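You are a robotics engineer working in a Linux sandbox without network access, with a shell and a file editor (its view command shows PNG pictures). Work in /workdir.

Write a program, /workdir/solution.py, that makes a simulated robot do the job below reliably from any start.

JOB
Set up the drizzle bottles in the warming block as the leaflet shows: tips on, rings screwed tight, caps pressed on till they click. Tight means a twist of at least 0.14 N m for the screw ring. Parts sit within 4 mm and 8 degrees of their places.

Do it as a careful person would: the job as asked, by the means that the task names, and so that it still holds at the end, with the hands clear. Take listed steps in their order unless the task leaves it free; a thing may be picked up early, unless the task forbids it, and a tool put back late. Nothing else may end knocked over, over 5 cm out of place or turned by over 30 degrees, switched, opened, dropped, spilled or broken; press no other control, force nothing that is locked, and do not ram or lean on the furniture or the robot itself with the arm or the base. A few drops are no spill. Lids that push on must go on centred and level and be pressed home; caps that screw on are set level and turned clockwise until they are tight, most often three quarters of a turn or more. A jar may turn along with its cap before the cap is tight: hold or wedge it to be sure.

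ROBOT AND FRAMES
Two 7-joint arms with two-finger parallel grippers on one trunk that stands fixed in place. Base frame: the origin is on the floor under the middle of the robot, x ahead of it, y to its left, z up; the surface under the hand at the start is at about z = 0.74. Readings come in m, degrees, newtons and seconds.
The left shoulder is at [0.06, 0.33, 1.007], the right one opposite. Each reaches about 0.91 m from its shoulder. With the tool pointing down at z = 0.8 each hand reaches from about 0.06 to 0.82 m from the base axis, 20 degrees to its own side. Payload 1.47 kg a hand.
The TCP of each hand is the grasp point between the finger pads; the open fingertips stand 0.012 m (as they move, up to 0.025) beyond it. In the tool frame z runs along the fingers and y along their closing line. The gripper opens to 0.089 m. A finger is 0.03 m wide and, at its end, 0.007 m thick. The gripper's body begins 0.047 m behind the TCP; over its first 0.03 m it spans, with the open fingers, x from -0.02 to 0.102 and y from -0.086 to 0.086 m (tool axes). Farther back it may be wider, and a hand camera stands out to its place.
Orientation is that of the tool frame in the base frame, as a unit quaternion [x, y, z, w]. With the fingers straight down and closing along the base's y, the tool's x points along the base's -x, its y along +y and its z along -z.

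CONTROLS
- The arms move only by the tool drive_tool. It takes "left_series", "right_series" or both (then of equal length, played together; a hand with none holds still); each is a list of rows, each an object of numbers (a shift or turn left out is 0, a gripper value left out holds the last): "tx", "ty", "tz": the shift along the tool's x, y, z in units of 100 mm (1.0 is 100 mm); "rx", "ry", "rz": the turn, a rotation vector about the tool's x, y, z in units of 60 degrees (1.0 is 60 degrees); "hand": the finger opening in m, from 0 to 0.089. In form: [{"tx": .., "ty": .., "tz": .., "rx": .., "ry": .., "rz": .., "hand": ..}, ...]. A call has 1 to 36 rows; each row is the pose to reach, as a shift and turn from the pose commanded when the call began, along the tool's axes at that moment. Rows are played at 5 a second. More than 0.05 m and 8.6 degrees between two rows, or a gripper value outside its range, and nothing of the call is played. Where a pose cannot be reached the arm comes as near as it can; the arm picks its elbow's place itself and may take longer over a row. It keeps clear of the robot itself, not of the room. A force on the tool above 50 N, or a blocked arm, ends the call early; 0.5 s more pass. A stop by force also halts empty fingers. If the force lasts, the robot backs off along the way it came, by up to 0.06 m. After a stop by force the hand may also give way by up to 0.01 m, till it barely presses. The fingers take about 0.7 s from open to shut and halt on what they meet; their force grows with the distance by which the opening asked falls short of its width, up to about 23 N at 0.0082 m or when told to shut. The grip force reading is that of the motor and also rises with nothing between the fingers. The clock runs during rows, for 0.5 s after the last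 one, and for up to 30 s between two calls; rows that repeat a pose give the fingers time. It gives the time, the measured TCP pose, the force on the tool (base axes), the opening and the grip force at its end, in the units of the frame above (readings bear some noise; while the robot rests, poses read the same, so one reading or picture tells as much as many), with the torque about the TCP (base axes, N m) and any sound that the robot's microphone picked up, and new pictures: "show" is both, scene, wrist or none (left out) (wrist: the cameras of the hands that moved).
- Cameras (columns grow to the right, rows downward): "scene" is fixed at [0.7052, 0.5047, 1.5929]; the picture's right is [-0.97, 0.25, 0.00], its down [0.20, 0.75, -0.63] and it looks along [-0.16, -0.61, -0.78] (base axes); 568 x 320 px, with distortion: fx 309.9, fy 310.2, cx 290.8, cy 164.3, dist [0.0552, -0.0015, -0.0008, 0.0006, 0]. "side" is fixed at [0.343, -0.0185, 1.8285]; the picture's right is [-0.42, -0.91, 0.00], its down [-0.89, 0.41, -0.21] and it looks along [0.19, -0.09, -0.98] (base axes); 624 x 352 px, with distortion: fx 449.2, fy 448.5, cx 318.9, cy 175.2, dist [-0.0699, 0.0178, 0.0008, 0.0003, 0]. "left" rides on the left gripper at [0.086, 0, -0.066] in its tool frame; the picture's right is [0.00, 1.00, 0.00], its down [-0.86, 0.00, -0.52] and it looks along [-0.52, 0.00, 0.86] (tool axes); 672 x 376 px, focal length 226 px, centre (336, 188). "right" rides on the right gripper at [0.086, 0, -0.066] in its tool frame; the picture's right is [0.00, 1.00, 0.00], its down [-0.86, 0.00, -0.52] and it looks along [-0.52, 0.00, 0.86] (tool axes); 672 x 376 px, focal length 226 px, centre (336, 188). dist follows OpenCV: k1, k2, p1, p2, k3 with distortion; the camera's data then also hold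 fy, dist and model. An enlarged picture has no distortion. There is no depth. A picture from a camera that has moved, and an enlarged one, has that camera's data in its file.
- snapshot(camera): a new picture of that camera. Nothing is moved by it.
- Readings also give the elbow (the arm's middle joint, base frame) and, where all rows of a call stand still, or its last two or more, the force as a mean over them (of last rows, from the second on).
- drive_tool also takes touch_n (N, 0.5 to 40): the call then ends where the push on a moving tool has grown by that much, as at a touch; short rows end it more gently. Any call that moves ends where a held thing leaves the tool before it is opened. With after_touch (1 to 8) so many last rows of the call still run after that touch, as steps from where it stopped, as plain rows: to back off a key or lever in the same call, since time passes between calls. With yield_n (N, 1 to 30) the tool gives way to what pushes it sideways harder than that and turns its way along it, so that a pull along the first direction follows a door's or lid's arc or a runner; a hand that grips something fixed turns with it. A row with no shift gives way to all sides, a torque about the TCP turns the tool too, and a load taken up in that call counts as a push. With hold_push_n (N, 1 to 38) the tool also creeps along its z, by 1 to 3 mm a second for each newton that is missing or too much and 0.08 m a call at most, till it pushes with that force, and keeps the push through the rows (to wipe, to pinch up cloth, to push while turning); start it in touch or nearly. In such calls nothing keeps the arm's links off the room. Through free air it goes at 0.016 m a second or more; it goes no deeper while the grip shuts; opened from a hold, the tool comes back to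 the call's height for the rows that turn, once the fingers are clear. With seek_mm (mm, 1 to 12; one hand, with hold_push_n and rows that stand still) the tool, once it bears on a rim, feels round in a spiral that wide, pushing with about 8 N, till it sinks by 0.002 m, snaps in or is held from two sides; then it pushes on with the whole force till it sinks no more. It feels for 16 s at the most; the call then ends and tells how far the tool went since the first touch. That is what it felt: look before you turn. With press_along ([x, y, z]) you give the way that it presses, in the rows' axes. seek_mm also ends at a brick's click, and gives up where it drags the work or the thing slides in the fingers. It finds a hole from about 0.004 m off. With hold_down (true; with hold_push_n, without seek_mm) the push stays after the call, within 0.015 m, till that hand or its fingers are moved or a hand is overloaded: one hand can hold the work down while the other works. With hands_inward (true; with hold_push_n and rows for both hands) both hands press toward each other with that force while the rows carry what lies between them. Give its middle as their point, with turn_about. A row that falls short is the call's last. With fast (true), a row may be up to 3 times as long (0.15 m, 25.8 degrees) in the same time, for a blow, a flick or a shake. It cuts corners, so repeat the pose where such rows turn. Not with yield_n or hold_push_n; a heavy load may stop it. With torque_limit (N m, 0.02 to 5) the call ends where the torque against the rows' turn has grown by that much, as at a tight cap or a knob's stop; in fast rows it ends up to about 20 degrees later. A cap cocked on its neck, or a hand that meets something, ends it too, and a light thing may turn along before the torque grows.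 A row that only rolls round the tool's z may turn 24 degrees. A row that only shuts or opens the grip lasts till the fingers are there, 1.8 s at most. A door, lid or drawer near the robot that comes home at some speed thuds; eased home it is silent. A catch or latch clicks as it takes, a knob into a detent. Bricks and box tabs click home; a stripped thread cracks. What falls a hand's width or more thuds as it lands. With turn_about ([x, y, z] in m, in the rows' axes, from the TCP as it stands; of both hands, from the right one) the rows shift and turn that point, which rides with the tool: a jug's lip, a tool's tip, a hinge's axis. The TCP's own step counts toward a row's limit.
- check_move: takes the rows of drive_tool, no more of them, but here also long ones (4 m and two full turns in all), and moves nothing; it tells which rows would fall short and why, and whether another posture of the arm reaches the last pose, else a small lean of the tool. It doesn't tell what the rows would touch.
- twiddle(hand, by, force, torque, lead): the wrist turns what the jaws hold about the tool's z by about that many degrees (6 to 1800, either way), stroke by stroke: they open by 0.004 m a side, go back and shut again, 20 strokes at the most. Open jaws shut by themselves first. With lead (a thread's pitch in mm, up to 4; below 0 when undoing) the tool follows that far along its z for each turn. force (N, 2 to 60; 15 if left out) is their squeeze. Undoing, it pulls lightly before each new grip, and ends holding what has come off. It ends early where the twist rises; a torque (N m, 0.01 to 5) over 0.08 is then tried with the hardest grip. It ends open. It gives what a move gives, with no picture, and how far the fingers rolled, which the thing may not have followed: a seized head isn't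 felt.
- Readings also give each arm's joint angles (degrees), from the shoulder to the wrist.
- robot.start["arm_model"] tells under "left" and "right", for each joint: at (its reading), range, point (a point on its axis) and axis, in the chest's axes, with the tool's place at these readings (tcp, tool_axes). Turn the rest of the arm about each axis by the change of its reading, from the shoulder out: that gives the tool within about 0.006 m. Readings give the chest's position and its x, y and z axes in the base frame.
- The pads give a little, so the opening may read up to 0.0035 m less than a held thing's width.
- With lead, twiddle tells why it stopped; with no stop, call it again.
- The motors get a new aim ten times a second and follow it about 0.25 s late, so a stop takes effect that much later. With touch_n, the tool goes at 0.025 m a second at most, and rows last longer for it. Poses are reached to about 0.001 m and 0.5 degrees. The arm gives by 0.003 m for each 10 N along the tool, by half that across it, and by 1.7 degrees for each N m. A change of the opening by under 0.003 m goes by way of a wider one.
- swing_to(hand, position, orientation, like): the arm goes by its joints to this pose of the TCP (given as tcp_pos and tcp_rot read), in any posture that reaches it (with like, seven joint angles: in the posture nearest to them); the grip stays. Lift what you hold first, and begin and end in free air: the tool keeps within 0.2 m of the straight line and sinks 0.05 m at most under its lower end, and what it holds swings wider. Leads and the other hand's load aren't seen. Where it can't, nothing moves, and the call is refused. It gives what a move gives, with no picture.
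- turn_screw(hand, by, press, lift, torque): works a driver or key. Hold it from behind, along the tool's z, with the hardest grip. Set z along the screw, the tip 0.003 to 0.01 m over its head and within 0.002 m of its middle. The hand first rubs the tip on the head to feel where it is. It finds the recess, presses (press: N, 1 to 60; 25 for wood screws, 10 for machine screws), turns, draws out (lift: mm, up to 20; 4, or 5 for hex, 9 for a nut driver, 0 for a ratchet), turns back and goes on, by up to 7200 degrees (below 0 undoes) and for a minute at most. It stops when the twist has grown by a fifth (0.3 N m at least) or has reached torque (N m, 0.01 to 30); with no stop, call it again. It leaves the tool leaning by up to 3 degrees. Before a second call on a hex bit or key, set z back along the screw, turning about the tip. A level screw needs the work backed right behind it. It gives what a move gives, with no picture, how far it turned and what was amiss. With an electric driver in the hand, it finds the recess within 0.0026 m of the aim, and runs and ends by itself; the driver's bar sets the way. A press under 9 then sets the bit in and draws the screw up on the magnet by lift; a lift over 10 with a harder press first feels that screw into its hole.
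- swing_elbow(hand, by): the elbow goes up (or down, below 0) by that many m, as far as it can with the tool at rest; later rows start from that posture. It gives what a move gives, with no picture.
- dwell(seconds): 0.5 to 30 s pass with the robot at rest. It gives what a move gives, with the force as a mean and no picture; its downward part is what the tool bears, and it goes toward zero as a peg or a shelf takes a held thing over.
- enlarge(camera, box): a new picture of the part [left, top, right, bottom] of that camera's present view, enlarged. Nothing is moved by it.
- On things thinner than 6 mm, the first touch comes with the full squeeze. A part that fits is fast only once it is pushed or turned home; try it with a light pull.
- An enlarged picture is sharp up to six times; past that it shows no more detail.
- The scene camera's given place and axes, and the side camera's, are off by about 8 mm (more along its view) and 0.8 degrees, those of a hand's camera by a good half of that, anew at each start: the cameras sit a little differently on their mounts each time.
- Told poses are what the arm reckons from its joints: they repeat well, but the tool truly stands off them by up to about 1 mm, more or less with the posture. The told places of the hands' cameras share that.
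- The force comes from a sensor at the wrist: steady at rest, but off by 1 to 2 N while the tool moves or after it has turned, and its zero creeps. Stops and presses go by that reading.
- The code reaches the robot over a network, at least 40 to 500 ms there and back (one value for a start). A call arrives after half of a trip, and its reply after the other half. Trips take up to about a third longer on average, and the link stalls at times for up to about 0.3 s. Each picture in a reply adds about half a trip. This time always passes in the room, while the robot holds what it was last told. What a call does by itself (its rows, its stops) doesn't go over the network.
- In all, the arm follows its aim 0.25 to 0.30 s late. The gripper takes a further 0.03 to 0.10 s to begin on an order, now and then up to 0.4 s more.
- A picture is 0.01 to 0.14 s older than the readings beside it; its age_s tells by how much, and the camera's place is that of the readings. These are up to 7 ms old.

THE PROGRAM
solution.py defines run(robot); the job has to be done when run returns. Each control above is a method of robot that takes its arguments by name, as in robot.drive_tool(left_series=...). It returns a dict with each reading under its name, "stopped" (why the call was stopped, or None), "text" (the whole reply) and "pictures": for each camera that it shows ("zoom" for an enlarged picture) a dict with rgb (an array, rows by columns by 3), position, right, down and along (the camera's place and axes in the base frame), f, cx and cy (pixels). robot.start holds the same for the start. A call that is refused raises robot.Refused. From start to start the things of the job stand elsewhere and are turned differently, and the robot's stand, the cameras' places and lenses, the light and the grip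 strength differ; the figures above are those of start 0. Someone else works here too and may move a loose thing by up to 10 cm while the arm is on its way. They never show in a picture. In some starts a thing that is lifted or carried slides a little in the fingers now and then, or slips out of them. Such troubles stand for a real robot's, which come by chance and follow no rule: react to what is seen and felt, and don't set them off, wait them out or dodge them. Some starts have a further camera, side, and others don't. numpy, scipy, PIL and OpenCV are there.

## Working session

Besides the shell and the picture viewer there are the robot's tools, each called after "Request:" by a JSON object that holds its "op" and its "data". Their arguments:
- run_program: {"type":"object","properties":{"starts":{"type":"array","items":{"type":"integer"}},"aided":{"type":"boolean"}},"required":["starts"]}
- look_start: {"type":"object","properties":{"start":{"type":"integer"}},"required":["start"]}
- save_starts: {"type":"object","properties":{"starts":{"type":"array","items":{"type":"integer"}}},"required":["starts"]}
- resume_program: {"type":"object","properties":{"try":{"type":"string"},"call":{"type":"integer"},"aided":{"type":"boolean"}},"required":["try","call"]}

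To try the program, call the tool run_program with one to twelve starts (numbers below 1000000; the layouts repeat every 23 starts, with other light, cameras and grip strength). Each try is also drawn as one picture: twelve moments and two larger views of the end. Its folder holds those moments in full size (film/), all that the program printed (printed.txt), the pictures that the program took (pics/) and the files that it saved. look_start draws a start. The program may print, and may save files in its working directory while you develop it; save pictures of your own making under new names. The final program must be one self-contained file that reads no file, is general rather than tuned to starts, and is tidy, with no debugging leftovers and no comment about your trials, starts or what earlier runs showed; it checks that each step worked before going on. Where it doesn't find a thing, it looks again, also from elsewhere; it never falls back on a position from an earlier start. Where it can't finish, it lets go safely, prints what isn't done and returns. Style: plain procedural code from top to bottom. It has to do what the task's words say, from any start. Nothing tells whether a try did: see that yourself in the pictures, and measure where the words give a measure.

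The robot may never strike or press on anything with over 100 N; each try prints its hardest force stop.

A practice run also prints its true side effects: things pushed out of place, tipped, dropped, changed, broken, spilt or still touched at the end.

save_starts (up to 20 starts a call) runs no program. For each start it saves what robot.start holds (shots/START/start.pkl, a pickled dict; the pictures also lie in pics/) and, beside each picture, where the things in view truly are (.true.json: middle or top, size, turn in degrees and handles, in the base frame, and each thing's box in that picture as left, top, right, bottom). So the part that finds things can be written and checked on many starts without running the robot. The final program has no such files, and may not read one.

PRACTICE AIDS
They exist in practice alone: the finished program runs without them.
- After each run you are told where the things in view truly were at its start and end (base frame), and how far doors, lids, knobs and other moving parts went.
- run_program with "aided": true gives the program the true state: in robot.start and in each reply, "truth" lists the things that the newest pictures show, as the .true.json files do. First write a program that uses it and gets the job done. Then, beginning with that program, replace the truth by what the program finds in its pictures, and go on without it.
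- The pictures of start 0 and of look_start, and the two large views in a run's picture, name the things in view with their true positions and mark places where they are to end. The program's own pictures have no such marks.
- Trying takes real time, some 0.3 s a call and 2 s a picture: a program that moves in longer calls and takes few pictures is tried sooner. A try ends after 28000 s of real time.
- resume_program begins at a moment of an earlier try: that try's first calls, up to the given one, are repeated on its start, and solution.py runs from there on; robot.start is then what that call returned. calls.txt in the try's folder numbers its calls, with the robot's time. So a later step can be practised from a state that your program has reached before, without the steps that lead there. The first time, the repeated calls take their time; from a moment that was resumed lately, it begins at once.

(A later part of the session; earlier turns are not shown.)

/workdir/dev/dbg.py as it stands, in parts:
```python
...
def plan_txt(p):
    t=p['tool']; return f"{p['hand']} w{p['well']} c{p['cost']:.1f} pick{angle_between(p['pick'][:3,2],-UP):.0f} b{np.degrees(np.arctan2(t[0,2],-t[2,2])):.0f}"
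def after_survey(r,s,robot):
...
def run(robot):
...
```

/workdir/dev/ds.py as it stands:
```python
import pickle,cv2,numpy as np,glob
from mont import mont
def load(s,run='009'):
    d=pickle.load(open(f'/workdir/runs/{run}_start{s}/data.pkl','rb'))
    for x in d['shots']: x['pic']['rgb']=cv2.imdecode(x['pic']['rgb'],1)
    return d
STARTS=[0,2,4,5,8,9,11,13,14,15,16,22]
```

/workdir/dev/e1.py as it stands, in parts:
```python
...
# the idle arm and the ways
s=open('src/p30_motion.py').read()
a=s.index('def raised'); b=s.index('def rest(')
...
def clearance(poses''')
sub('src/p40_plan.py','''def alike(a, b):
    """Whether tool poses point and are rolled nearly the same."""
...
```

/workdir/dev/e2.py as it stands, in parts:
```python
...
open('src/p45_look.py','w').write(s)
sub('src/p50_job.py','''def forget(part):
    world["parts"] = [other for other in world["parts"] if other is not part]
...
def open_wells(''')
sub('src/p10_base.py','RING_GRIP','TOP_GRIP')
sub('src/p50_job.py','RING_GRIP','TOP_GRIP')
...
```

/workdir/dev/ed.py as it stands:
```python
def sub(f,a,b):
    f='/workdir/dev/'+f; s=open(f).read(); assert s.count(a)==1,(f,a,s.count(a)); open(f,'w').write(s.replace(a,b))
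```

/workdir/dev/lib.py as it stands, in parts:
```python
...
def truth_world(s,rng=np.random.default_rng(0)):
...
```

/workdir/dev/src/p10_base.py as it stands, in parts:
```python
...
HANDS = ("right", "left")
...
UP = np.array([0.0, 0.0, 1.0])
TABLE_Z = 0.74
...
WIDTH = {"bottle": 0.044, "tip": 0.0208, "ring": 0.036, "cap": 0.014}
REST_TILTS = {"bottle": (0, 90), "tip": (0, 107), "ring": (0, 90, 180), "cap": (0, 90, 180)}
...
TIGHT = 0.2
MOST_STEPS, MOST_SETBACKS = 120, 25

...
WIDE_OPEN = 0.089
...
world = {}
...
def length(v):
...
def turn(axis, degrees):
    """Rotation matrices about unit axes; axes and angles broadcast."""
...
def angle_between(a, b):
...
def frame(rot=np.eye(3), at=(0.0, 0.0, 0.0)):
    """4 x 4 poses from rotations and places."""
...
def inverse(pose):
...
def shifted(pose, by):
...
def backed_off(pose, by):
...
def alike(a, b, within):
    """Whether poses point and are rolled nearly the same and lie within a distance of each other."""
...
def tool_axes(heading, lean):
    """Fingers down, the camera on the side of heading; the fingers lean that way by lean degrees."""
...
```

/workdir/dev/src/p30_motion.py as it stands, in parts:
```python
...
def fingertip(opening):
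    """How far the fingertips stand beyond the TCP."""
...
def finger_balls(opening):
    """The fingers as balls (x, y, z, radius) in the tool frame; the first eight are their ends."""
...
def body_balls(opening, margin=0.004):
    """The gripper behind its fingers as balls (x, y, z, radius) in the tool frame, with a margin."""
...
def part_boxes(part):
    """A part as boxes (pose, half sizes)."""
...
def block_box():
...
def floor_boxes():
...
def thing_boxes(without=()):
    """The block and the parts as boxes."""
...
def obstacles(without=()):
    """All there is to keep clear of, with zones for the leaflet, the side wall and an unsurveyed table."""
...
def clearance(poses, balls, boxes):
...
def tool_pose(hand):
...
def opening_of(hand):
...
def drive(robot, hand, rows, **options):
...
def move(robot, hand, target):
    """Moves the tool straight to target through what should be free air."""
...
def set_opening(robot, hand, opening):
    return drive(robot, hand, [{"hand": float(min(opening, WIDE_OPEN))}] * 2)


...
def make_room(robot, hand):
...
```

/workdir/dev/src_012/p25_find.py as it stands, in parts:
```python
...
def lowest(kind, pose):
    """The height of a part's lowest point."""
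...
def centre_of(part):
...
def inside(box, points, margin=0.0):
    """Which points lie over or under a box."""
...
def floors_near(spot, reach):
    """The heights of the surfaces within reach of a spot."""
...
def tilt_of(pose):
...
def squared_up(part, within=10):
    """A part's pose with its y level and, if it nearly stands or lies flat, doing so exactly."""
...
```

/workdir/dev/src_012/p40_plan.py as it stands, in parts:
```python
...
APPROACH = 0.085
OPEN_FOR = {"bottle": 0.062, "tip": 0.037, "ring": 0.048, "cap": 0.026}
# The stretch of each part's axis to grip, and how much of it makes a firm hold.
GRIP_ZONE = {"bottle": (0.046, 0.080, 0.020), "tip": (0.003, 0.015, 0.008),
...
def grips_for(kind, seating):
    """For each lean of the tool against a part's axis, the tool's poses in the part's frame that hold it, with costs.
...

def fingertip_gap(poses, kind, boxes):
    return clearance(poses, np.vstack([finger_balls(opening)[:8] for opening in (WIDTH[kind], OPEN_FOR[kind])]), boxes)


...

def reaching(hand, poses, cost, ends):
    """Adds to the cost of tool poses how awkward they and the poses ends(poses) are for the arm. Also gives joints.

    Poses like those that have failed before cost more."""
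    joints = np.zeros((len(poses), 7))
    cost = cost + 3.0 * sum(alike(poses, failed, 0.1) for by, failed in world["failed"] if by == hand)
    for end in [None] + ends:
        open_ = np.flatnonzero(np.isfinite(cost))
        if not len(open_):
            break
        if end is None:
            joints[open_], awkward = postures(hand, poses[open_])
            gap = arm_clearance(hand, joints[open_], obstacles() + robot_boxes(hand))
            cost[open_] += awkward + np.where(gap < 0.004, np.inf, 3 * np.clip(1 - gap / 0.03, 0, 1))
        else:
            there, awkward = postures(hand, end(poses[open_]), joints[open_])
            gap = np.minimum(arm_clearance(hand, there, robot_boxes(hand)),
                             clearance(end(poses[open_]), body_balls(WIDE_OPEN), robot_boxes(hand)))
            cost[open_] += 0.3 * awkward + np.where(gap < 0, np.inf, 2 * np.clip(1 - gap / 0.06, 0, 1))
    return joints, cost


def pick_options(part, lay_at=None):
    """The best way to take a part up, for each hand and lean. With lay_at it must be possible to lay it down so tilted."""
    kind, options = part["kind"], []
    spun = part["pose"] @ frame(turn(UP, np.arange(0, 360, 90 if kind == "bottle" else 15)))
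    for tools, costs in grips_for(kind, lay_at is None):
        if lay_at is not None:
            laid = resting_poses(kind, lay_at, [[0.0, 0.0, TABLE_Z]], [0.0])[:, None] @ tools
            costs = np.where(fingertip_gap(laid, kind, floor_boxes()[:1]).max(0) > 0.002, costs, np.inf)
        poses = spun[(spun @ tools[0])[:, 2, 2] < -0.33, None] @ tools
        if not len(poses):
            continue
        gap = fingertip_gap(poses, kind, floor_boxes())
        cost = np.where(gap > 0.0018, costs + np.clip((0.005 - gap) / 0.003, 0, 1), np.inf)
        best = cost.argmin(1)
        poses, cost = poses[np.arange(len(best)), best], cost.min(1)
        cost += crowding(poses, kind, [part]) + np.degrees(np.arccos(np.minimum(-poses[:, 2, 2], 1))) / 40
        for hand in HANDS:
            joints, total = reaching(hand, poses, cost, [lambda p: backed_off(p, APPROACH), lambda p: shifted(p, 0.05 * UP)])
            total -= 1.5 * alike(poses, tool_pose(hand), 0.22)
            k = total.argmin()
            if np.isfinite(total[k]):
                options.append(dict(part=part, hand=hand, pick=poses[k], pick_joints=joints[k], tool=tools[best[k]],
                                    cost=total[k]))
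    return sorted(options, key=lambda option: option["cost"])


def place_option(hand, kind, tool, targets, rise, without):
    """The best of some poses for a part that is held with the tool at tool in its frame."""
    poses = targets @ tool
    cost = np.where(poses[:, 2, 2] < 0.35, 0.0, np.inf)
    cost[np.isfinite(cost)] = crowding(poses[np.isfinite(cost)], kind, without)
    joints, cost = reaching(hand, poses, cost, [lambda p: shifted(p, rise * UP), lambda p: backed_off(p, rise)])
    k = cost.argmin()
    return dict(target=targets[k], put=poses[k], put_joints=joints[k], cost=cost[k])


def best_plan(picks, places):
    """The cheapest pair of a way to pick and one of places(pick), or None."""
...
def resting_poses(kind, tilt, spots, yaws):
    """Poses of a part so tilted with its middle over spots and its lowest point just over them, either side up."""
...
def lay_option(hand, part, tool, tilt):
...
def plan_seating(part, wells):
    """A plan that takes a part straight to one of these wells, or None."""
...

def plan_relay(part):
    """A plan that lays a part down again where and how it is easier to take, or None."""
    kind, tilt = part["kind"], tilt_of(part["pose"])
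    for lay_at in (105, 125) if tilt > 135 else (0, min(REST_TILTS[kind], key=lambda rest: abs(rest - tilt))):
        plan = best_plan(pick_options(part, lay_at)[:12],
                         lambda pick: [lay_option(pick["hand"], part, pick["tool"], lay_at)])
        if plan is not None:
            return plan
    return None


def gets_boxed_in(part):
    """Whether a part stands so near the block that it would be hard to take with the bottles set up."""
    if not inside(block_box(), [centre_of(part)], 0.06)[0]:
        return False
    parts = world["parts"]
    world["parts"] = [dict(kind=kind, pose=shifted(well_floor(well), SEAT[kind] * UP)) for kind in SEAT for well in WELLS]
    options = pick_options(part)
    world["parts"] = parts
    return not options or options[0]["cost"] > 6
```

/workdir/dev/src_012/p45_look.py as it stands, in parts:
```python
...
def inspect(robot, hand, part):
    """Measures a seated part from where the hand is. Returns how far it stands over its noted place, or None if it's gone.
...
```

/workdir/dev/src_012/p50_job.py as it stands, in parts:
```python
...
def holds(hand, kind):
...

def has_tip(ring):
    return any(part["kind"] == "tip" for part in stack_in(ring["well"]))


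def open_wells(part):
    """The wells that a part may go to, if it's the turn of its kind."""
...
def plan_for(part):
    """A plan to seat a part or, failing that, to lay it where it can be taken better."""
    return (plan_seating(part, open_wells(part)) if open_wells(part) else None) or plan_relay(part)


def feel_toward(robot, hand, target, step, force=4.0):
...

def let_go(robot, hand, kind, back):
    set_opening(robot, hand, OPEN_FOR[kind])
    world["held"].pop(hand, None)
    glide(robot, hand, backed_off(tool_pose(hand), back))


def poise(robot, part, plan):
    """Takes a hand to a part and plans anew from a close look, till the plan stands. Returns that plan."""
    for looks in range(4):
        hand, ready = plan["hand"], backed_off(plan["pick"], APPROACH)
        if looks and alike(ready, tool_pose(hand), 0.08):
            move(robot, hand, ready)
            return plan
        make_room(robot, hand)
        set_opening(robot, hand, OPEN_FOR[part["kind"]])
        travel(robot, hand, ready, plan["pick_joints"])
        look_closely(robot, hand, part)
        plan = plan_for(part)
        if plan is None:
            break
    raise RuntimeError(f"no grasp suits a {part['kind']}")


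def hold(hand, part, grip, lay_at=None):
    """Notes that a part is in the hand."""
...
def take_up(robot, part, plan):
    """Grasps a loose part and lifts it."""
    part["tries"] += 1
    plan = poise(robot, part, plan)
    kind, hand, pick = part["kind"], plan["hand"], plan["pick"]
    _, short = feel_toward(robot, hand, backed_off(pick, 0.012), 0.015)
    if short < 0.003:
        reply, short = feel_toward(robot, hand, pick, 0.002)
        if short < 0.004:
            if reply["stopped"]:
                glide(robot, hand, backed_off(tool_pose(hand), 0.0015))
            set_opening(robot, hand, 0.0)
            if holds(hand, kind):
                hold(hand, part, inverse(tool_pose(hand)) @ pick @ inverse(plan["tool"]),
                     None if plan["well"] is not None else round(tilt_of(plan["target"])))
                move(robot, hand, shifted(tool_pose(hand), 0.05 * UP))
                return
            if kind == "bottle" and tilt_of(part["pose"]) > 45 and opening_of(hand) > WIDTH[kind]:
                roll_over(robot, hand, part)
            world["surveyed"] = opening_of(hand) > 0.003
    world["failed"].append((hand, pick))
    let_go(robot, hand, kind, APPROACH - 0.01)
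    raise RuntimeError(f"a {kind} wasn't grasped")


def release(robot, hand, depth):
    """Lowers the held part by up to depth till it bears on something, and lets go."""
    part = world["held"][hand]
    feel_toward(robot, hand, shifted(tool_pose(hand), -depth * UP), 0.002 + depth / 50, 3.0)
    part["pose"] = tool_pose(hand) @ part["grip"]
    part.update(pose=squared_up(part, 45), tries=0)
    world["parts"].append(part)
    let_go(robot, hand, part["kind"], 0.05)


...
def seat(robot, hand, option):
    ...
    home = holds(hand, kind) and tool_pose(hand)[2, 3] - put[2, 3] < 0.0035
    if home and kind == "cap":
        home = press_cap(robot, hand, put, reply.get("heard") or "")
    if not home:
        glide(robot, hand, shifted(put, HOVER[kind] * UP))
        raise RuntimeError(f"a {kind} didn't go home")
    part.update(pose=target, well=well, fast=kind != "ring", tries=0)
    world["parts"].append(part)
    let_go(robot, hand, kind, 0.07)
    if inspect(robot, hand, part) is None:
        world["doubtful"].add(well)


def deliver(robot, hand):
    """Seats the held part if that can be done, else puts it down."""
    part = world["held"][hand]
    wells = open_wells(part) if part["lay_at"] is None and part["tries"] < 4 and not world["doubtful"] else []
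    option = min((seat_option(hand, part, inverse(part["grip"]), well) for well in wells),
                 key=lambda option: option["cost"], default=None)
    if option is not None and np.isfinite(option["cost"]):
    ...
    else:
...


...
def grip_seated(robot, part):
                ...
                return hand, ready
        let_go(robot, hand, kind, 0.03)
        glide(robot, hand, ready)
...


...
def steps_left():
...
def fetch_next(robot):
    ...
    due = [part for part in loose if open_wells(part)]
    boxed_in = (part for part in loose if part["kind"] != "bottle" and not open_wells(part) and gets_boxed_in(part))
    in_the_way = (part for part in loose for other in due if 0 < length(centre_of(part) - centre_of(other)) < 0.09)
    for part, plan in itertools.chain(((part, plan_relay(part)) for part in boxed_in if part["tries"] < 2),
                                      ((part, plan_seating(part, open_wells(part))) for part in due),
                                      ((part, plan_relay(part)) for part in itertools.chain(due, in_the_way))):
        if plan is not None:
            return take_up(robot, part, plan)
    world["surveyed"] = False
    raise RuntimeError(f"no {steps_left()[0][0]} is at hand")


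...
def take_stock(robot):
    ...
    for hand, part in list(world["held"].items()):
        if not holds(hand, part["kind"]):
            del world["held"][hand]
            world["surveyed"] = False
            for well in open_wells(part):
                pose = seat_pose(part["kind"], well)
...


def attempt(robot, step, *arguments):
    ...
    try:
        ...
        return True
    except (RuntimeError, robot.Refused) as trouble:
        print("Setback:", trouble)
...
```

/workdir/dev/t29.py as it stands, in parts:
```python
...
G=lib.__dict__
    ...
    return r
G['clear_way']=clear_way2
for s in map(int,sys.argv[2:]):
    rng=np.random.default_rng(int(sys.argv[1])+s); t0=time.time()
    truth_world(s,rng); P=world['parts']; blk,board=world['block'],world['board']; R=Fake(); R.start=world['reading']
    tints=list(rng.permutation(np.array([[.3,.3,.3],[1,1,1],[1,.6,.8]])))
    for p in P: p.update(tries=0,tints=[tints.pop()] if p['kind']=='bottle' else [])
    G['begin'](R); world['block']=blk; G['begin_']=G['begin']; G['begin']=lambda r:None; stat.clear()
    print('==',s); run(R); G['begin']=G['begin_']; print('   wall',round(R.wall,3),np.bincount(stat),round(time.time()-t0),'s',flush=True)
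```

```bash
cd /workdir/dev; export OMP_NUM_THREADS=1 OPENBLAS_NUM_THREADS=1; cat t30.py; python - <<'E'
from ed import sub
f='src/p40_plan.py'
sub(f,'''OPEN_FOR = {"bottle": 0.062, "tip": 0.037, "ring": 0.048, "cap": 0.026}
''','''FAIR_COST = 9.0
# The opening for gripping a part across its axis, and for pinching it any way round.
OPEN_FOR = {"bottle": 0.062, "tip": 0.037, "ring": 0.048, "cap": 0.026}
PINCH_OPEN = {"bottle": 0.08, "tip": 0.058, "ring": 0.054, "cap": 0.034}
''')
s=open(f).read()
a=s.index("def fingertip_gap"); b=s.index("def reaching")
s=s[:a]+'''def fingertip_gap(poses, kind, opening, boxes):
    return clearance(poses, np.vstack([finger_balls(WIDTH[kind])[:8], finger_balls(opening)[:8]]), boxes)


def crowding(poses, kind, opening, without):
    """The cost of how near the open gripper comes to things when it goes in to poses (inf: too near)."""
    way = np.stack([backed_off(poses, back) for back in (0.0, 0.02, 0.05, APPROACH)])
    fingers = np.vstack([finger_balls(WIDTH[kind]), finger_balls(opening)])
    gap = np.minimum(clearance(way, fingers, thing_boxes(without)),
                     clearance(way, body_balls(opening), obstacles(without)) / 2).min(0)
    grounded = clearance(way, fingers, floor_boxes()).min(0) < 0.0012
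    return np.where((gap < 0.0015) | grounded, np.inf, 5 * np.clip(1 - gap / 0.012, 0, 1) ** 2)


'''+s[b:]
a=s.index("def pick_options"); b=s.index("def place_option")
s=s[:a]+'''def best_picks(part, frames, tools, costs, opening):
    """For each hand the best way to take a part with the tool at one of tools in one of frames."""
    poses = frames[:, None] @ tools
    gap = fingertip_gap(poses, part["kind"], opening, floor_boxes())
    cost = np.where(gap > 0.0018, costs + np.clip((0.005 - gap) / 0.003, 0, 1), np.inf)
    best = cost.argmin(1)
    poses, cost = poses[np.arange(len(best)), best], cost.min(1)
    cost += crowding(poses, part["kind"], opening, [part]) + angle_between(poses[:, :3, 2], -UP) / 40
    for hand in HANDS:
        joints, total = reaching(hand, poses, cost, [lambda p: backed_off(p, APPROACH), lambda p: shifted(p, 0.05 * UP)])
        total -= 1.5 * alike(poses, tool_pose(hand), 0.22)
        k = total.argmin()
        if np.isfinite(total[k]):
            yield dict(part=part, hand=hand, pick=poses[k], pick_joints=joints[k], tool=tools[best[k]],
                       opening=opening, cost=total[k])


def pick_options(part, lay_at=None):
    """Ways to take a part up, the best first. With lay_at it must be possible to lay it down so tilted."""
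    kind, options = part["kind"], []
    spun = part["pose"] @ frame(turn(UP, np.arange(0, 360, 90 if kind == "bottle" else 15)))
    for tools, costs in grips_for(kind, lay_at is None):
        if lay_at is not None:
            laid = resting_poses(kind, lay_at, [[0.0, 0.0, TABLE_Z]], [0.0])[:, None] @ tools
            costs = np.where(fingertip_gap(laid, kind, OPEN_FOR[kind], floor_boxes()[:1]).max(0) > 0.002, costs, np.inf)
        downward = (spun @ tools[0])[:, 2, 2] < -0.33
        if downward.any():
            options += best_picks(part, spun[downward], tools, costs, OPEN_FOR[kind])
    return sorted(options, key=lambda option: option["cost"])


def pinch_options(part):
    """Ways to pinch a part wherever the fingers meet it, the best first; such a hold only serves to move it."""
    kind, opening, options = part["kind"], PINCH_OPEN[part["kind"]], []
    across, depth = (a.ravel() for a in np.meshgrid([-0.011, -0.007, 0.0, 0.007, 0.011], [0.002, 0.005, 0.01]))
    tools = frame(at=np.c_[across, 0 * across, depth - fingertip(WIDTH[kind])])
    gripper, circle = np.vstack([finger_balls(opening), body_balls(opening)]), np.arange(0, 360, 30)
    for lean in (0, 15, 30, 45):
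        rots = tool_axes(circle, lean)[:, None] @ turn(UP, circle)
        frames = frame(rots.reshape(-1, 3, 3), centre_of(part))
        costs = np.where(clearance(frames[:, None] @ tools, gripper, part_boxes(part)) > 0.002,
                         5 - 200 * np.minimum(depth, 0.0145 - np.abs(across)), np.inf)
        options += best_picks(part, frames, tools, costs, opening)
    return sorted((dict(option, tool=inverse(part["pose"]) @ option["pick"]) for option in options),
                  key=lambda option: option["cost"])


'''+s[b:]
s=s.replace("crowding(poses[np.isfinite(cost)], kind, without)","crowding(poses[np.isfinite(cost)], kind, OPEN_FOR[kind], without)")
a=s.index("def plan_relay"); b=s.index("def gets_boxed_in")
s=s[:a]+'''def first_fair(plans):
    """The first of these plans whose cost is fair, else the cheapest, or None."""
    best = None
    for plan in filter(None, plans):
        best = plan if best is None or plan["cost"] < best["cost"] else best
        if best["cost"] < FAIR_COST:
            break
    return best


def relay_plans(part):
    """Plans that lay a part down again where and how it is easier to take, the most useful first."""
    tilt = tilt_of(part["pose"])
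    same = min(REST_TILTS[part["kind"]], key=lambda rest: abs(rest - tilt))
    for lay_at, pinch in ((105, False), (125, False), (same, True)) if tilt > 135 else ((0, False), (same, False), (same, True)):
        picks = pinch_options(part) if pinch else pick_options(part, lay_at)
        yield best_plan(picks[:12], lambda pick: [lay_option(pick["hand"], part, pick["tool"], lay_at)])


'''+s[b:]
open(f,'w').write(s)

f='src/p50_job.py'
sub(f,'''    """A plan to seat a part or, failing that, to lay it where it can be taken better."""
    return (plan_seating(part, open_wells(part)) if open_wells(part) else None) or plan_relay(part)
''','''    """A plan to seat a part or, failing that, to lay it where it can be taken better."""
    seating = [plan_seating(part, open_wells(part))] if open_wells(part) else []
    return first_fair(itertools.chain(seating, relay_plans(part)))
''')
sub(f,'''def let_go(robot, hand, kind, back):
    set_opening(robot, hand, OPEN_FOR[kind])
''','''def let_go(robot, hand, opening, back):
    set_opening(robot, hand, opening)
''')
sub(f,'''        if looks and alike(ready, tool_pose(hand), 0.08):
            move(robot, hand, ready)
            return plan
        make_room(robot, hand)
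        set_opening(robot, hand, OPEN_FOR[part["kind"]])
''','''        set_opening(robot, hand, plan["opening"])
        if looks and alike(ready, tool_pose(hand), 0.08):
            move(robot, hand, ready)
            return plan
        make_room(robot, hand)
''')
sub(f,'''            if holds(hand, kind):
                hold(hand, part, inverse(tool_pose(hand)) @ pick''','''            if holds(hand, kind) or (plan["opening"] == PINCH_OPEN[kind] and not is_empty(hand)):
                hold(hand, part, inverse(tool_pose(hand)) @ pick''')
sub(f,'''            world["surveyed"] = opening_of(hand) > 0.003
''','''            world["surveyed"] = not is_empty(hand)
''')
sub(f,'''    let_go(robot, hand, kind, APPROACH - 0.01)''','''    let_go(robot, hand, plan["opening"], APPROACH - 0.01)''')
sub(f,'''    let_go(robot, hand, part["kind"], 0.05)''','''    let_go(robot, hand, max(OPEN_FOR[part["kind"]], opening_of(hand) + 0.01), 0.05)''')
sub(f,'''    let_go(robot, hand, kind, 0.07)
    if inspect(robot, hand, part) is None:
        world["doubtful"].add(well)
''','''    let_go(robot, hand, OPEN_FOR[kind], 0.07)
    over = inspect(robot, hand, part)
    if over is None:
        world["doubtful"].add(well)
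    elif kind == "tip" and over > 0.004:
        part["fast"] = False
''')
sub(f,'''        let_go(robot, hand, kind, 0.03)''','''        let_go(robot, hand, OPEN_FOR[kind], 0.03)''')
sub(f,'''def has_tip(''','''def is_empty(hand):
    """Whether the shut fingers have nothing between them."""
    return opening_of(hand) < 0.003


def has_tip(''')
sub(f,'''    boxed_in = (part for part in loose if part["kind"] != "bottle" and not open_wells(part) and gets_boxed_in(part))
    in_the_way = (part for part in loose for other in due if 0 < length(centre_of(part) - centre_of(other)) < 0.09)
    for part, plan in itertools.chain(((part, plan_relay(part)) for part in boxed_in if part["tries"] < 2),
                                      ((part, plan_seating(part, open_wells(part))) for part in due),
                                      ((part, plan_relay(part)) for part in itertools.chain(due, in_the_way))):
        if plan is not None:
            return take_up(robot, part, plan)
    world["surveyed"] = False
    raise RuntimeError(f"no {steps_left()[0][0]} is at hand")
''','''    boxed_in = (part for part in loose
                if part["kind"] != "bottle" and part["tries"] < 2 and not open_wells(part) and gets_boxed_in(part))
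    in_the_way = (part for part in loose for other in due if 0 < length(centre_of(part) - centre_of(other)) < 0.09)
    plan = first_fair(plan_for(part) for part in itertools.chain(boxed_in, due, in_the_way))
    if plan is None:
        world["surveyed"] = False
        raise RuntimeError(f"no {steps_left()[0][0]} is at hand")
    take_up(robot, plan["part"], plan)
''')
sub(f,'''        if not holds(hand, part["kind"]):
            del world''','''        if not holds(hand, part["kind"]):
            part["tries"] = MOST_TRIES
        if is_empty(hand):
            del world''')
sub(f,'''part["tries"] < 4 and not''','''part["tries"] < MOST_TRIES and not''')
sub(f,'''    except (RuntimeError, robot.Refused) as trouble:''','''    except (RuntimeError, ValueError, robot.Refused) as trouble:''')
sub('src/p10_base.py','MOST_STEPS, MOST_SETBACKS = 120, 25','MOST_STEPS, MOST_SETBACKS, MOST_TRIES = 120, 25, 4')
sub('src/p30_motion.py','''    return drive(robot, hand, [{"hand": float(min(opening, WIDE_OPEN))}] * 2)''','''    if abs(opening - opening_of(hand)) > 0.002:
        drive(robot, hand, [{"hand": float(min(opening, WIDE_OPEN))}] * 2)''')
sub('dbg.py','''b{np.degrees(np.arctan2(t[0,2],-t[2,2])):.0f}"''','''b{np.degrees(np.arctan2(t[0,2],-t[2,2])):.0f}"+(' PINCH' if p['opening']!=OPEN_FOR[p['part']['kind']] else '')''')
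E
grep -n plan_relay src/*.py *.py | head
```

```text
from lib import *
# lying parts anywhere on the table, any yaw: which have no plan at all?
s=int(sys.argv[1]); rng=np.random.default_rng(s)
truth_world(s,rng); P=world['parts']
for kind,tilt in (('tip',107),('cap',90),('ring',90),('cap',180),('ring',180)):
    truth_world(s,rng); seat_all(list(SEAT)[:list(SEAT).index(kind)]); world['parts']=[p for p in world['parts'] if p['well'] is not None]
    base=list(world['parts']); res=[]
    for n in range(30):
        xy=[rng.uniform(0.4,world['board'][0,3]+0.12),world['board'][1,3]+rng.uniform(-0.42,0.3)]
        if inside(block_box(),[xy+[0]],0.03)[0]: continue
        fl=floors_near(np.array(xy+[0]),0.03)
        if len(fl)>1: continue
        yaw=rng.uniform(0,360); pose=shifted(resting_poses(kind,tilt,[xy+[fl[0]]],[yaw])[0],-0.001*UP)
        p=dict(kind=kind,pose=pose,well=None); p['pose']=squared_up(p); world['parts']=base+[p]
        pl=plan_seating(p,[rng.integers(3)]); r=None if pl else plan_relay(p)
        res.append('S' if pl else 'r' if r else '-')
        if not pl and not r: print('  none',kind,tilt,np.round(xy,2),round(yaw),'rel block',(np.array(xy)-world['block'][:2,3]).round(2),len(pick_options(p)),len(pick_options(p,tilt)))
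    print(kind,tilt,''.join(res),flush=True)
t15.py:11:            r=plan_relay(p); out.append(f"boxed {p['kind']}"+(relay(p,r) if r else ' NO RELAY'))
t15.py:18:                r=plan_relay(p)
t30.py:15:        pl=plan_seating(p,[rng.integers(3)]); r=None if pl else plan_relay(p)
```

```bash
cd /workdir/dev; export OMP_NUM_THREADS=1 OPENBLAS_NUM_THREADS=1; python - <<'E'
from ed import sub
sub('src/p30_motion.py','''    if abs(opening - opening_of(hand)) > 0.002:
        drive(robot, hand, [{"hand": float(min(opening, WIDE_OPEN))}] * 2)''','''    drive(robot, hand, [{"hand": float(min(opening, WIDE_OPEN))}] * 2)''')
f='src/p50_job.py'
sub(f,'''        set_opening(robot, hand, plan["opening"])
        if looks and''','''        if abs(opening_of(hand) - plan["opening"]) > 0.002:
            set_opening(robot, hand, plan["opening"])
        if looks and''')
sub(f,'''    seating = [plan_seating(part, open_wells(part))] if open_wells(part) else []
    return first_fair(itertools.chain(seating, relay_plans(part)))
''','''    seating = plan_seating(part, open_wells(part)) if open_wells(part) else None
    if seating is not None and part.get("laid"):
        return seating
    return first_fair(itertools.chain([seating], relay_plans(part)))
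''')
sub(f,'''    part.update(pose=squared_up(part, 45), tries=0)''','''    part.update(pose=squared_up(part, 45), tries=0, laid=True)''')
sub('src/p40_plan.py','''    for lay_at, pinch in ((105, False), (125, False), (same, True)) if tilt > 135 else ((0, False), (same, False), (same, True)):
        picks = pinch_options(part) if pinch else pick_options(part, lay_at)
        yield best_plan(picks[:12], lambda pick: [lay_option(pick["hand"], part, pick["tool"], lay_at)])
''','''    for lay_at in (105, 125) if tilt > 135 else sorted({0, same}):
        yield plan_laying(pick_options(part, lay_at), lay_at)
    yield plan_laying(pinch_options(part), same)
''')
sub('src/p40_plan.py','''def first_fair(''','''def plan_laying(picks, tilt):
    """A plan that takes a part in one of these ways and lays it down so tilted, or None."""
    return best_plan(picks[:12], lambda pick: [lay_option(pick["hand"], pick["part"], pick["tool"], tilt)])


def first_fair(''')
s=open('t30.py').read()
a=s.index("        pl=plan_seating"); b=s.index("    print(kind,tilt")
s=s[:a]+'''        p['tints']=[np.ones(3)]; world['labels']=['white']*3; t0=time.time(); pl=plan_for(p); T.append(time.time()-t0)
        res.append('-' if not pl else ('S' if pl['well'] is not None else 'r' if pl['opening']==OPEN_FOR[kind] else 'p')+('!' if pl['cost']>9 else ''))
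        if not pl or pl['cost']>9: print('  ',res[-1],pl and round(pl['cost']),kind,tilt,np.round(xy,2),round(yaw),'rel block',(np.array(xy)-world['block'][:2,3]).round(2))
'''+s[b:]
s=s.replace("res=[]","res=[]; T=[]").replace("''.join(res),","''.join(res),round(max(T),1),").replace("(('tip',107),","(('bottle',90),('tip',107),").replace("0.03)[0]: continue","0.08 if kind=='bottle' else 0.03)[0]: continue")
open('t30.py','w').write(s)
E
(timeout 560 python t30.py 8 > c.txt 2>&1 &); timeout 560 python t30.py 0 > b.txt 2>&1; sleep 20; cat c.txt b.txt
```

```text
bottle 90 SSSSSSSSpSSSSS 1.0
   - None tip 107 [ 0.77 -0.  ] 334 rel block [ 0.11 -0.08]
tip 107 rSSSpS-rSSSprprSprrSpSS 1.1
   p! 9 cap 90 [0.82 0.03] 183 rel block [ 0.16 -0.05]
   p! 9 cap 90 [0.79 0.08] 299 rel block [ 0.13 -0.  ]
   - None cap 90 [ 0.78 -0.02] 288 rel block [ 0.11 -0.1 ]
cap 90 pSSpSSp!p!SSSrpSS-rSpS 2.5
ring 90 SSSSrSSSSSpSSSSSSSSS 2.6
   - None cap 180 [0.75 0.03] 66 rel block [ 0.09 -0.05]
cap 180 rrrrrrrrrrppr-rrrr 4.7
bottle 90 SSSSSSSSSSSSSSS 0.6
tip 107 pSSSrSSSrSSpprSSSSSSS 1.6
cap 90 SSSSSrSSSSSSSSSSS 1.6
ring 90 SSSSSSSSSSSSSSSSSSS 1.4
cap 180 rrrrrrrrrrrrrrrrrr 4.1
ring 180 rrrrrrrrrrrrrr 3.7
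```

```bash
cd /workdir/dev; export OMP_NUM_THREADS=1 OPENBLAS_NUM_THREADS=1; python - <<'E'
from ed import sub
sub('src/p40_plan.py','''    if not inside(block_box(), [centre_of(part)], 0.06)[0]:''','''    if not inside(block_box(), [centre_of(part)], 0.1)[0]:''')
sub('src/p40_plan.py','''options[0]["cost"] > 6''','''options[0]["cost"] > FAIR_COST - 2''')
sub('t29.py',"G['clear_way']=clear_way2","""G['clear_way']=clear_way2
tu=take_up; seq=[]
def take_up2(robot,part,plan):
    seq.append(part['kind'][0]+('' if plan['well'] is not None else '~' if plan['opening']==OPEN_FOR[part['kind']] else '^')+(f"({plan['cost']:.0f})" if plan['cost']>5 else '')); tu(robot,part,plan)
G['take_up']=take_up2""")
sub('t29.py',"print('==',s); run(R);","seq.clear(); print('==',s); run(R); print('   ',*seq);")
E
(timeout 560 python t29.py 0 1 14 2 16 8 17 18 6 3 7 10 21 > c.txt 2>&1 &); timeout 560 python t29.py 0 0 4 5 9 11 12 13 15 19 20 22 > b.txt 2>&1; sleep 25; cat c.txt b.txt | uniq -c | grep -v "near wall\|All three\| wall "
```

```text
      1 == 1
      1     b b b t t t r r r c c c
      1 == 14
      1     b b b t t t r r r c c c
      1 == 2
      1     b b b t(7) t t r r r c c c
      1 == 16
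      1     b b b t(8) t t r r r(5) c c c
      1 == 8
     26 Setback: no cap is at hand
      1 Not done (wells count from the right): cap at well 2
      1     b b b t(8) t t r r r c~ c c
      1 == 17
      1     b b b t t t r r r c c c
      1 == 18
      1     t~ b b b t t t r r r c c c
      1 == 6
      1     b b b t t t r r r c c c
      1 == 3
      1     c~ b b b t t t r r r c c c
      1 == 7
      1     c~ b b b t t t r r r c c c
      1 == 10
      1     b b b t t t r r r c c c
      1 == 0
      1     b b b t t t(6) r r r c c c
      1 == 4
      1     c~ b b b t t t r r r c c c
      1 == 5
      1     b b b t t t r r r c~(5) c(6) c c
      1 == 9
      1     b b b(5) t t t r r r c c c
      1 == 11
      1     b b b t t t r(5) r r c c c
      1 == 12
      1    lack poise left 0.013 3
      1    lack seat left 0.035 3
      1     t~ b b b t t t r r r c c c
      1 == 13
      1     r~ b b b t(8) t t r r(6) r c c c
      1 == 15
      1     b b b t t t r r r c c c
      1 == 19
      1     b b b t t t r r r c c c
      1 == 20
      1     b b b t t t r r r c c c
      1 == 22
      1     b(5) b b t t t r r r c c c
```

```bash
cd /workdir/dev; export OMP_NUM_THREADS=1 OPENBLAS_NUM_THREADS=1; grep -A14 "== 8 " t1.txt; grep "TAKE\|LAY\|END\|SETB" ../runs/011_start8/log.txt; cat > t37.py <<'E'
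from lib import *
for seed in range(6):
    truth_world(8,np.random.default_rng(8+seed)); world['labels']=['white']*3
    for p in world['parts']:
        p['tints']=[np.ones(3)]
    for p in world['parts']:
        if tilt_of(p['pose'])>60 and p['kind']!='bottle':
            pl=plan_for(p); print(p['kind'],centre_of(p),p['pose'][:3,2],gets_boxed_in(p),pl and (pl['hand'],pl['opening'],round(pl['cost'])))
E
python t37.py
```

```text
== 8 ['scene', 'right', 'left', 'side'] [0.3676, 0.1331, 1.0768] [0.3521, -0.1718, 1.1072] [-0.0, -0.0, 1.0069] [[1.0, 0.0, 0.0], [0.0, 1.0, 0.0], [0.0, 0.0, 1.0]]
   drizzle bottle [0.599, 0.26, 0.812] [0.044, 0.044, 0.12] 14.0 0 [0.752, 0.872] 
   drizzle bottle [0.812, 0.276, 0.812] [0.044, 0.044, 0.12] 29.0 0 [0.752, 0.872] 
   drizzle bottle [0.819, 0.103, 0.812] [0.044, 0.044, 0.12] -15.0 0 [0.752, 0.872] 
   piping tip     [0.521, -0.152, 0.76] [0.025, 0.025, 0.04] 111.0 0 [0.74, 0.78] 
   piping tip     [0.523, -0.09, 0.76] [0.025, 0.025, 0.04] -82.0 0 [0.74, 0.78] 
   piping tip     [0.539, 0.114, 0.748] [0.025, 0.025, 0.04] 65.0 108 [0.73, 0.767] 
   screw ring     [0.578, -0.163, 0.762] [0.036, 0.036, 0.02] 3.0 0 [0.752, 0.772] 
   screw ring     [0.714, -0.214, 0.762] [0.036, 0.036, 0.02] -143.0 0 [0.752, 0.772] 
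   screw ring     [0.856, -0.225, 0.762] [0.036, 0.036, 0.02] 24.0 0 [0.752, 0.772] 
   tip cap        [0.524, 0.138, 0.749] [0.014, 0.014, 0.018] -10.0 0 [0.74, 0.758] 
   tip cap        [0.57, -0.3, 0.749] [0.014, 0.014, 0.018] -178.0 0 [0.74, 0.758] 
   tip cap        [0.692, -0.303, 0.747] [0.014, 0.014, 0.018] -178.0 92 [0.737, 0.757] 
   warming block  [0.665, 0.08, 0.78] [0.236, 0.08, 0.056] -90.0 0 [0.752, 0.808] 
== 9 ['scene', 'right', 'left', 'side'] [0.3835, 0.0781, 1.1111] [0.5615, -0.3446, 1.0353] [0.0, -0.0001, 1.0069] [[1.0, 0.0, 0.0], [0.0, 1.0, 0.0], [0.0, 0.0, 1.0]]
  87.5 TAKE bottle dark [599. 260. 811.] t0 left w2 c0.1 pick0 b0
 167.7 TAKE bottle pink [812. 275. 812.] t0 left w0 c1.5 pick20 b20
 216.3 TAKE bottle white [818. 102. 811.] t0 left w1 c4.6 pick20 b20
 261.9 TAKE tip steel [ 520. -151.  759.] t0 left w2 c0.9 pick0 b0
 313.4 TAKE tip steel [522. -89. 760.] t0 left w1 c0.5 pick0 b0
 361.5 TAKE cap red [524. 138. 749.] t0 right wNone c3.0 pick10 b-10
 392.1 LAY cap 0
 402.2 TAKE tip steel [538. 114. 749.] t107 right w0 c6.9 pick7 b100
 449.9 TAKE ring white [ 578. -162.  761.] t0 right w0 c2.2 pick10 b10
 657.4 TAKE ring white [ 855. -225.  761.] t0 right w1 c4.2 pick30 b30
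 868.4 TAKE ring white [ 713. -214.  761.] t0 right w2 c4.4 pick30 b30
1081.4 TAKE cap red [ 691. -302.  746.] t90 right w2 c4.7 pick0 b90
1138.4 TAKE cap red [ 569. -299.  748.] t0 right w0 c2.0 pick10 b10
1191.4 TAKE cap red [461. -80. 748.] t0 left w1 c1.3 pick0 b0
1249.8 END [] cpu106
tip [0.54 0.11 0.75] [-0.44  0.84 -0.31] False ('left', 0.037, 6)
cap [ 0.69 -0.3   0.75] [ 0.    1.   -0.03] False ('right', 0.026, 3)
tip [0.54 0.11 0.75] [ 0.65 -0.69 -0.31] False ('right', 0.037, 7)
cap [ 0.69 -0.3   0.75] [ 0.    1.   -0.03] False ('right', 0.026, 3)
tip [0.54 0.11 0.75] [ 0.91 -0.26 -0.31] False ('left', 0.058, 6)
cap [ 0.69 -0.3   0.75] [ 0.    1.   -0.03] False ('right', 0.026, 3)
tip [0.54 0.11 0.75] [ 0.66  0.69 -0.31] False ('left', 0.058, 6)
cap [ 0.69 -0.3   0.75] [ 0.    1.   -0.03] False ('right', 0.026, 3)
tip [0.54 0.11 0.75] [-0.    0.95 -0.31] True ('left', 0.058, 6)
cap [ 0.69 -0.3   0.75] [ 0.    1.   -0.03] False ('right', 0.026, 3)
tip [0.54 0.11 0.75] [ 0.63 -0.71 -0.31] False ('right', 0.037, 7)
cap [ 0.69 -0.3   0.75] [ 0.    1.   -0.03] False ('right', 0.026, 3)
```

```bash
cd /workdir/dev; export OMP_NUM_THREADS=1 OPENBLAS_NUM_THREADS=1; python - <<'E'
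s=open('t29.py').read()
s=s.replace("for s in map(int,sys.argv[2:]):","""ts=take_stock
def ts2(robot):
    for p in world['parts']:
        if p['well'] is None: print(p['kind'],centre_of(p),tilt_of(p['pose']),len(pick_options(p)),len(pick_options(p,0)),len(pinch_options(p)),open_wells(p))
    print(seq,[(p['kind'],p['well']) for p in world['parts']]); sys.exit()
G['take_stock']=ts2
for s in map(int,sys.argv[2:]):""").replace("+(f\"({plan","+str(centre_of(part))+(f\"({plan")
open('t38.py','w').write(s)
E
python t38.py 0 8
```

```text
== 8
Setback: no cap is at hand
cap [ 0.52 -0.08  0.74] 90.0 0 0 0 [1]
['b[0.6  0.26 0.81]', 'b[0.82 0.1  0.81]', 'b[0.81 0.28 0.81]', 't[0.54 0.11 0.75](8)', 't[ 0.52 -0.09  0.76]', 't[ 0.52 -0.15  0.76]', 'r[ 0.58 -0.16  0.76]', 'r[ 0.86 -0.23  0.76]', 'r[ 0.71 -0.21  0.76]', 'c~[ 0.69 -0.3   0.75]', 'c[0.52 0.14 0.75]', 'c[ 0.57 -0.3   0.75]'] [('bottle', 1), ('bottle', 2), ('bottle', 0), ('tip', 2), ('tip', 1), ('tip', 0), ('ring', 0), ('ring', 1), ('ring', 2), ('cap', None), ('cap', 2), ('cap', 0)]
```

```bash
cd /workdir/dev; export OMP_NUM_THREADS=1 OPENBLAS_NUM_THREADS=1; python - <<'E'
from ed import sub
sub('src/p50_job.py','''    part.update(pose=squared_up(part, 45), tries=0, laid=True)
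''','''    pose = squared_up(part, 45)
    drop = lowest(part["kind"], pose) - floors_near(centre_of(part), 0.0)[-1]
    part.update(pose=shifted(pose, -drop * UP), tries=0, laid=True)
''')
E
python t29.py 0 8 | tail -3; ./build.sh dbg.py
```

```text
All three bottles are set up.
    b b b t(8) t t r r r c~ c c c
   wall 0.037 [ 0  0 43 15  4] 24 s
1937 ../solution.py
```

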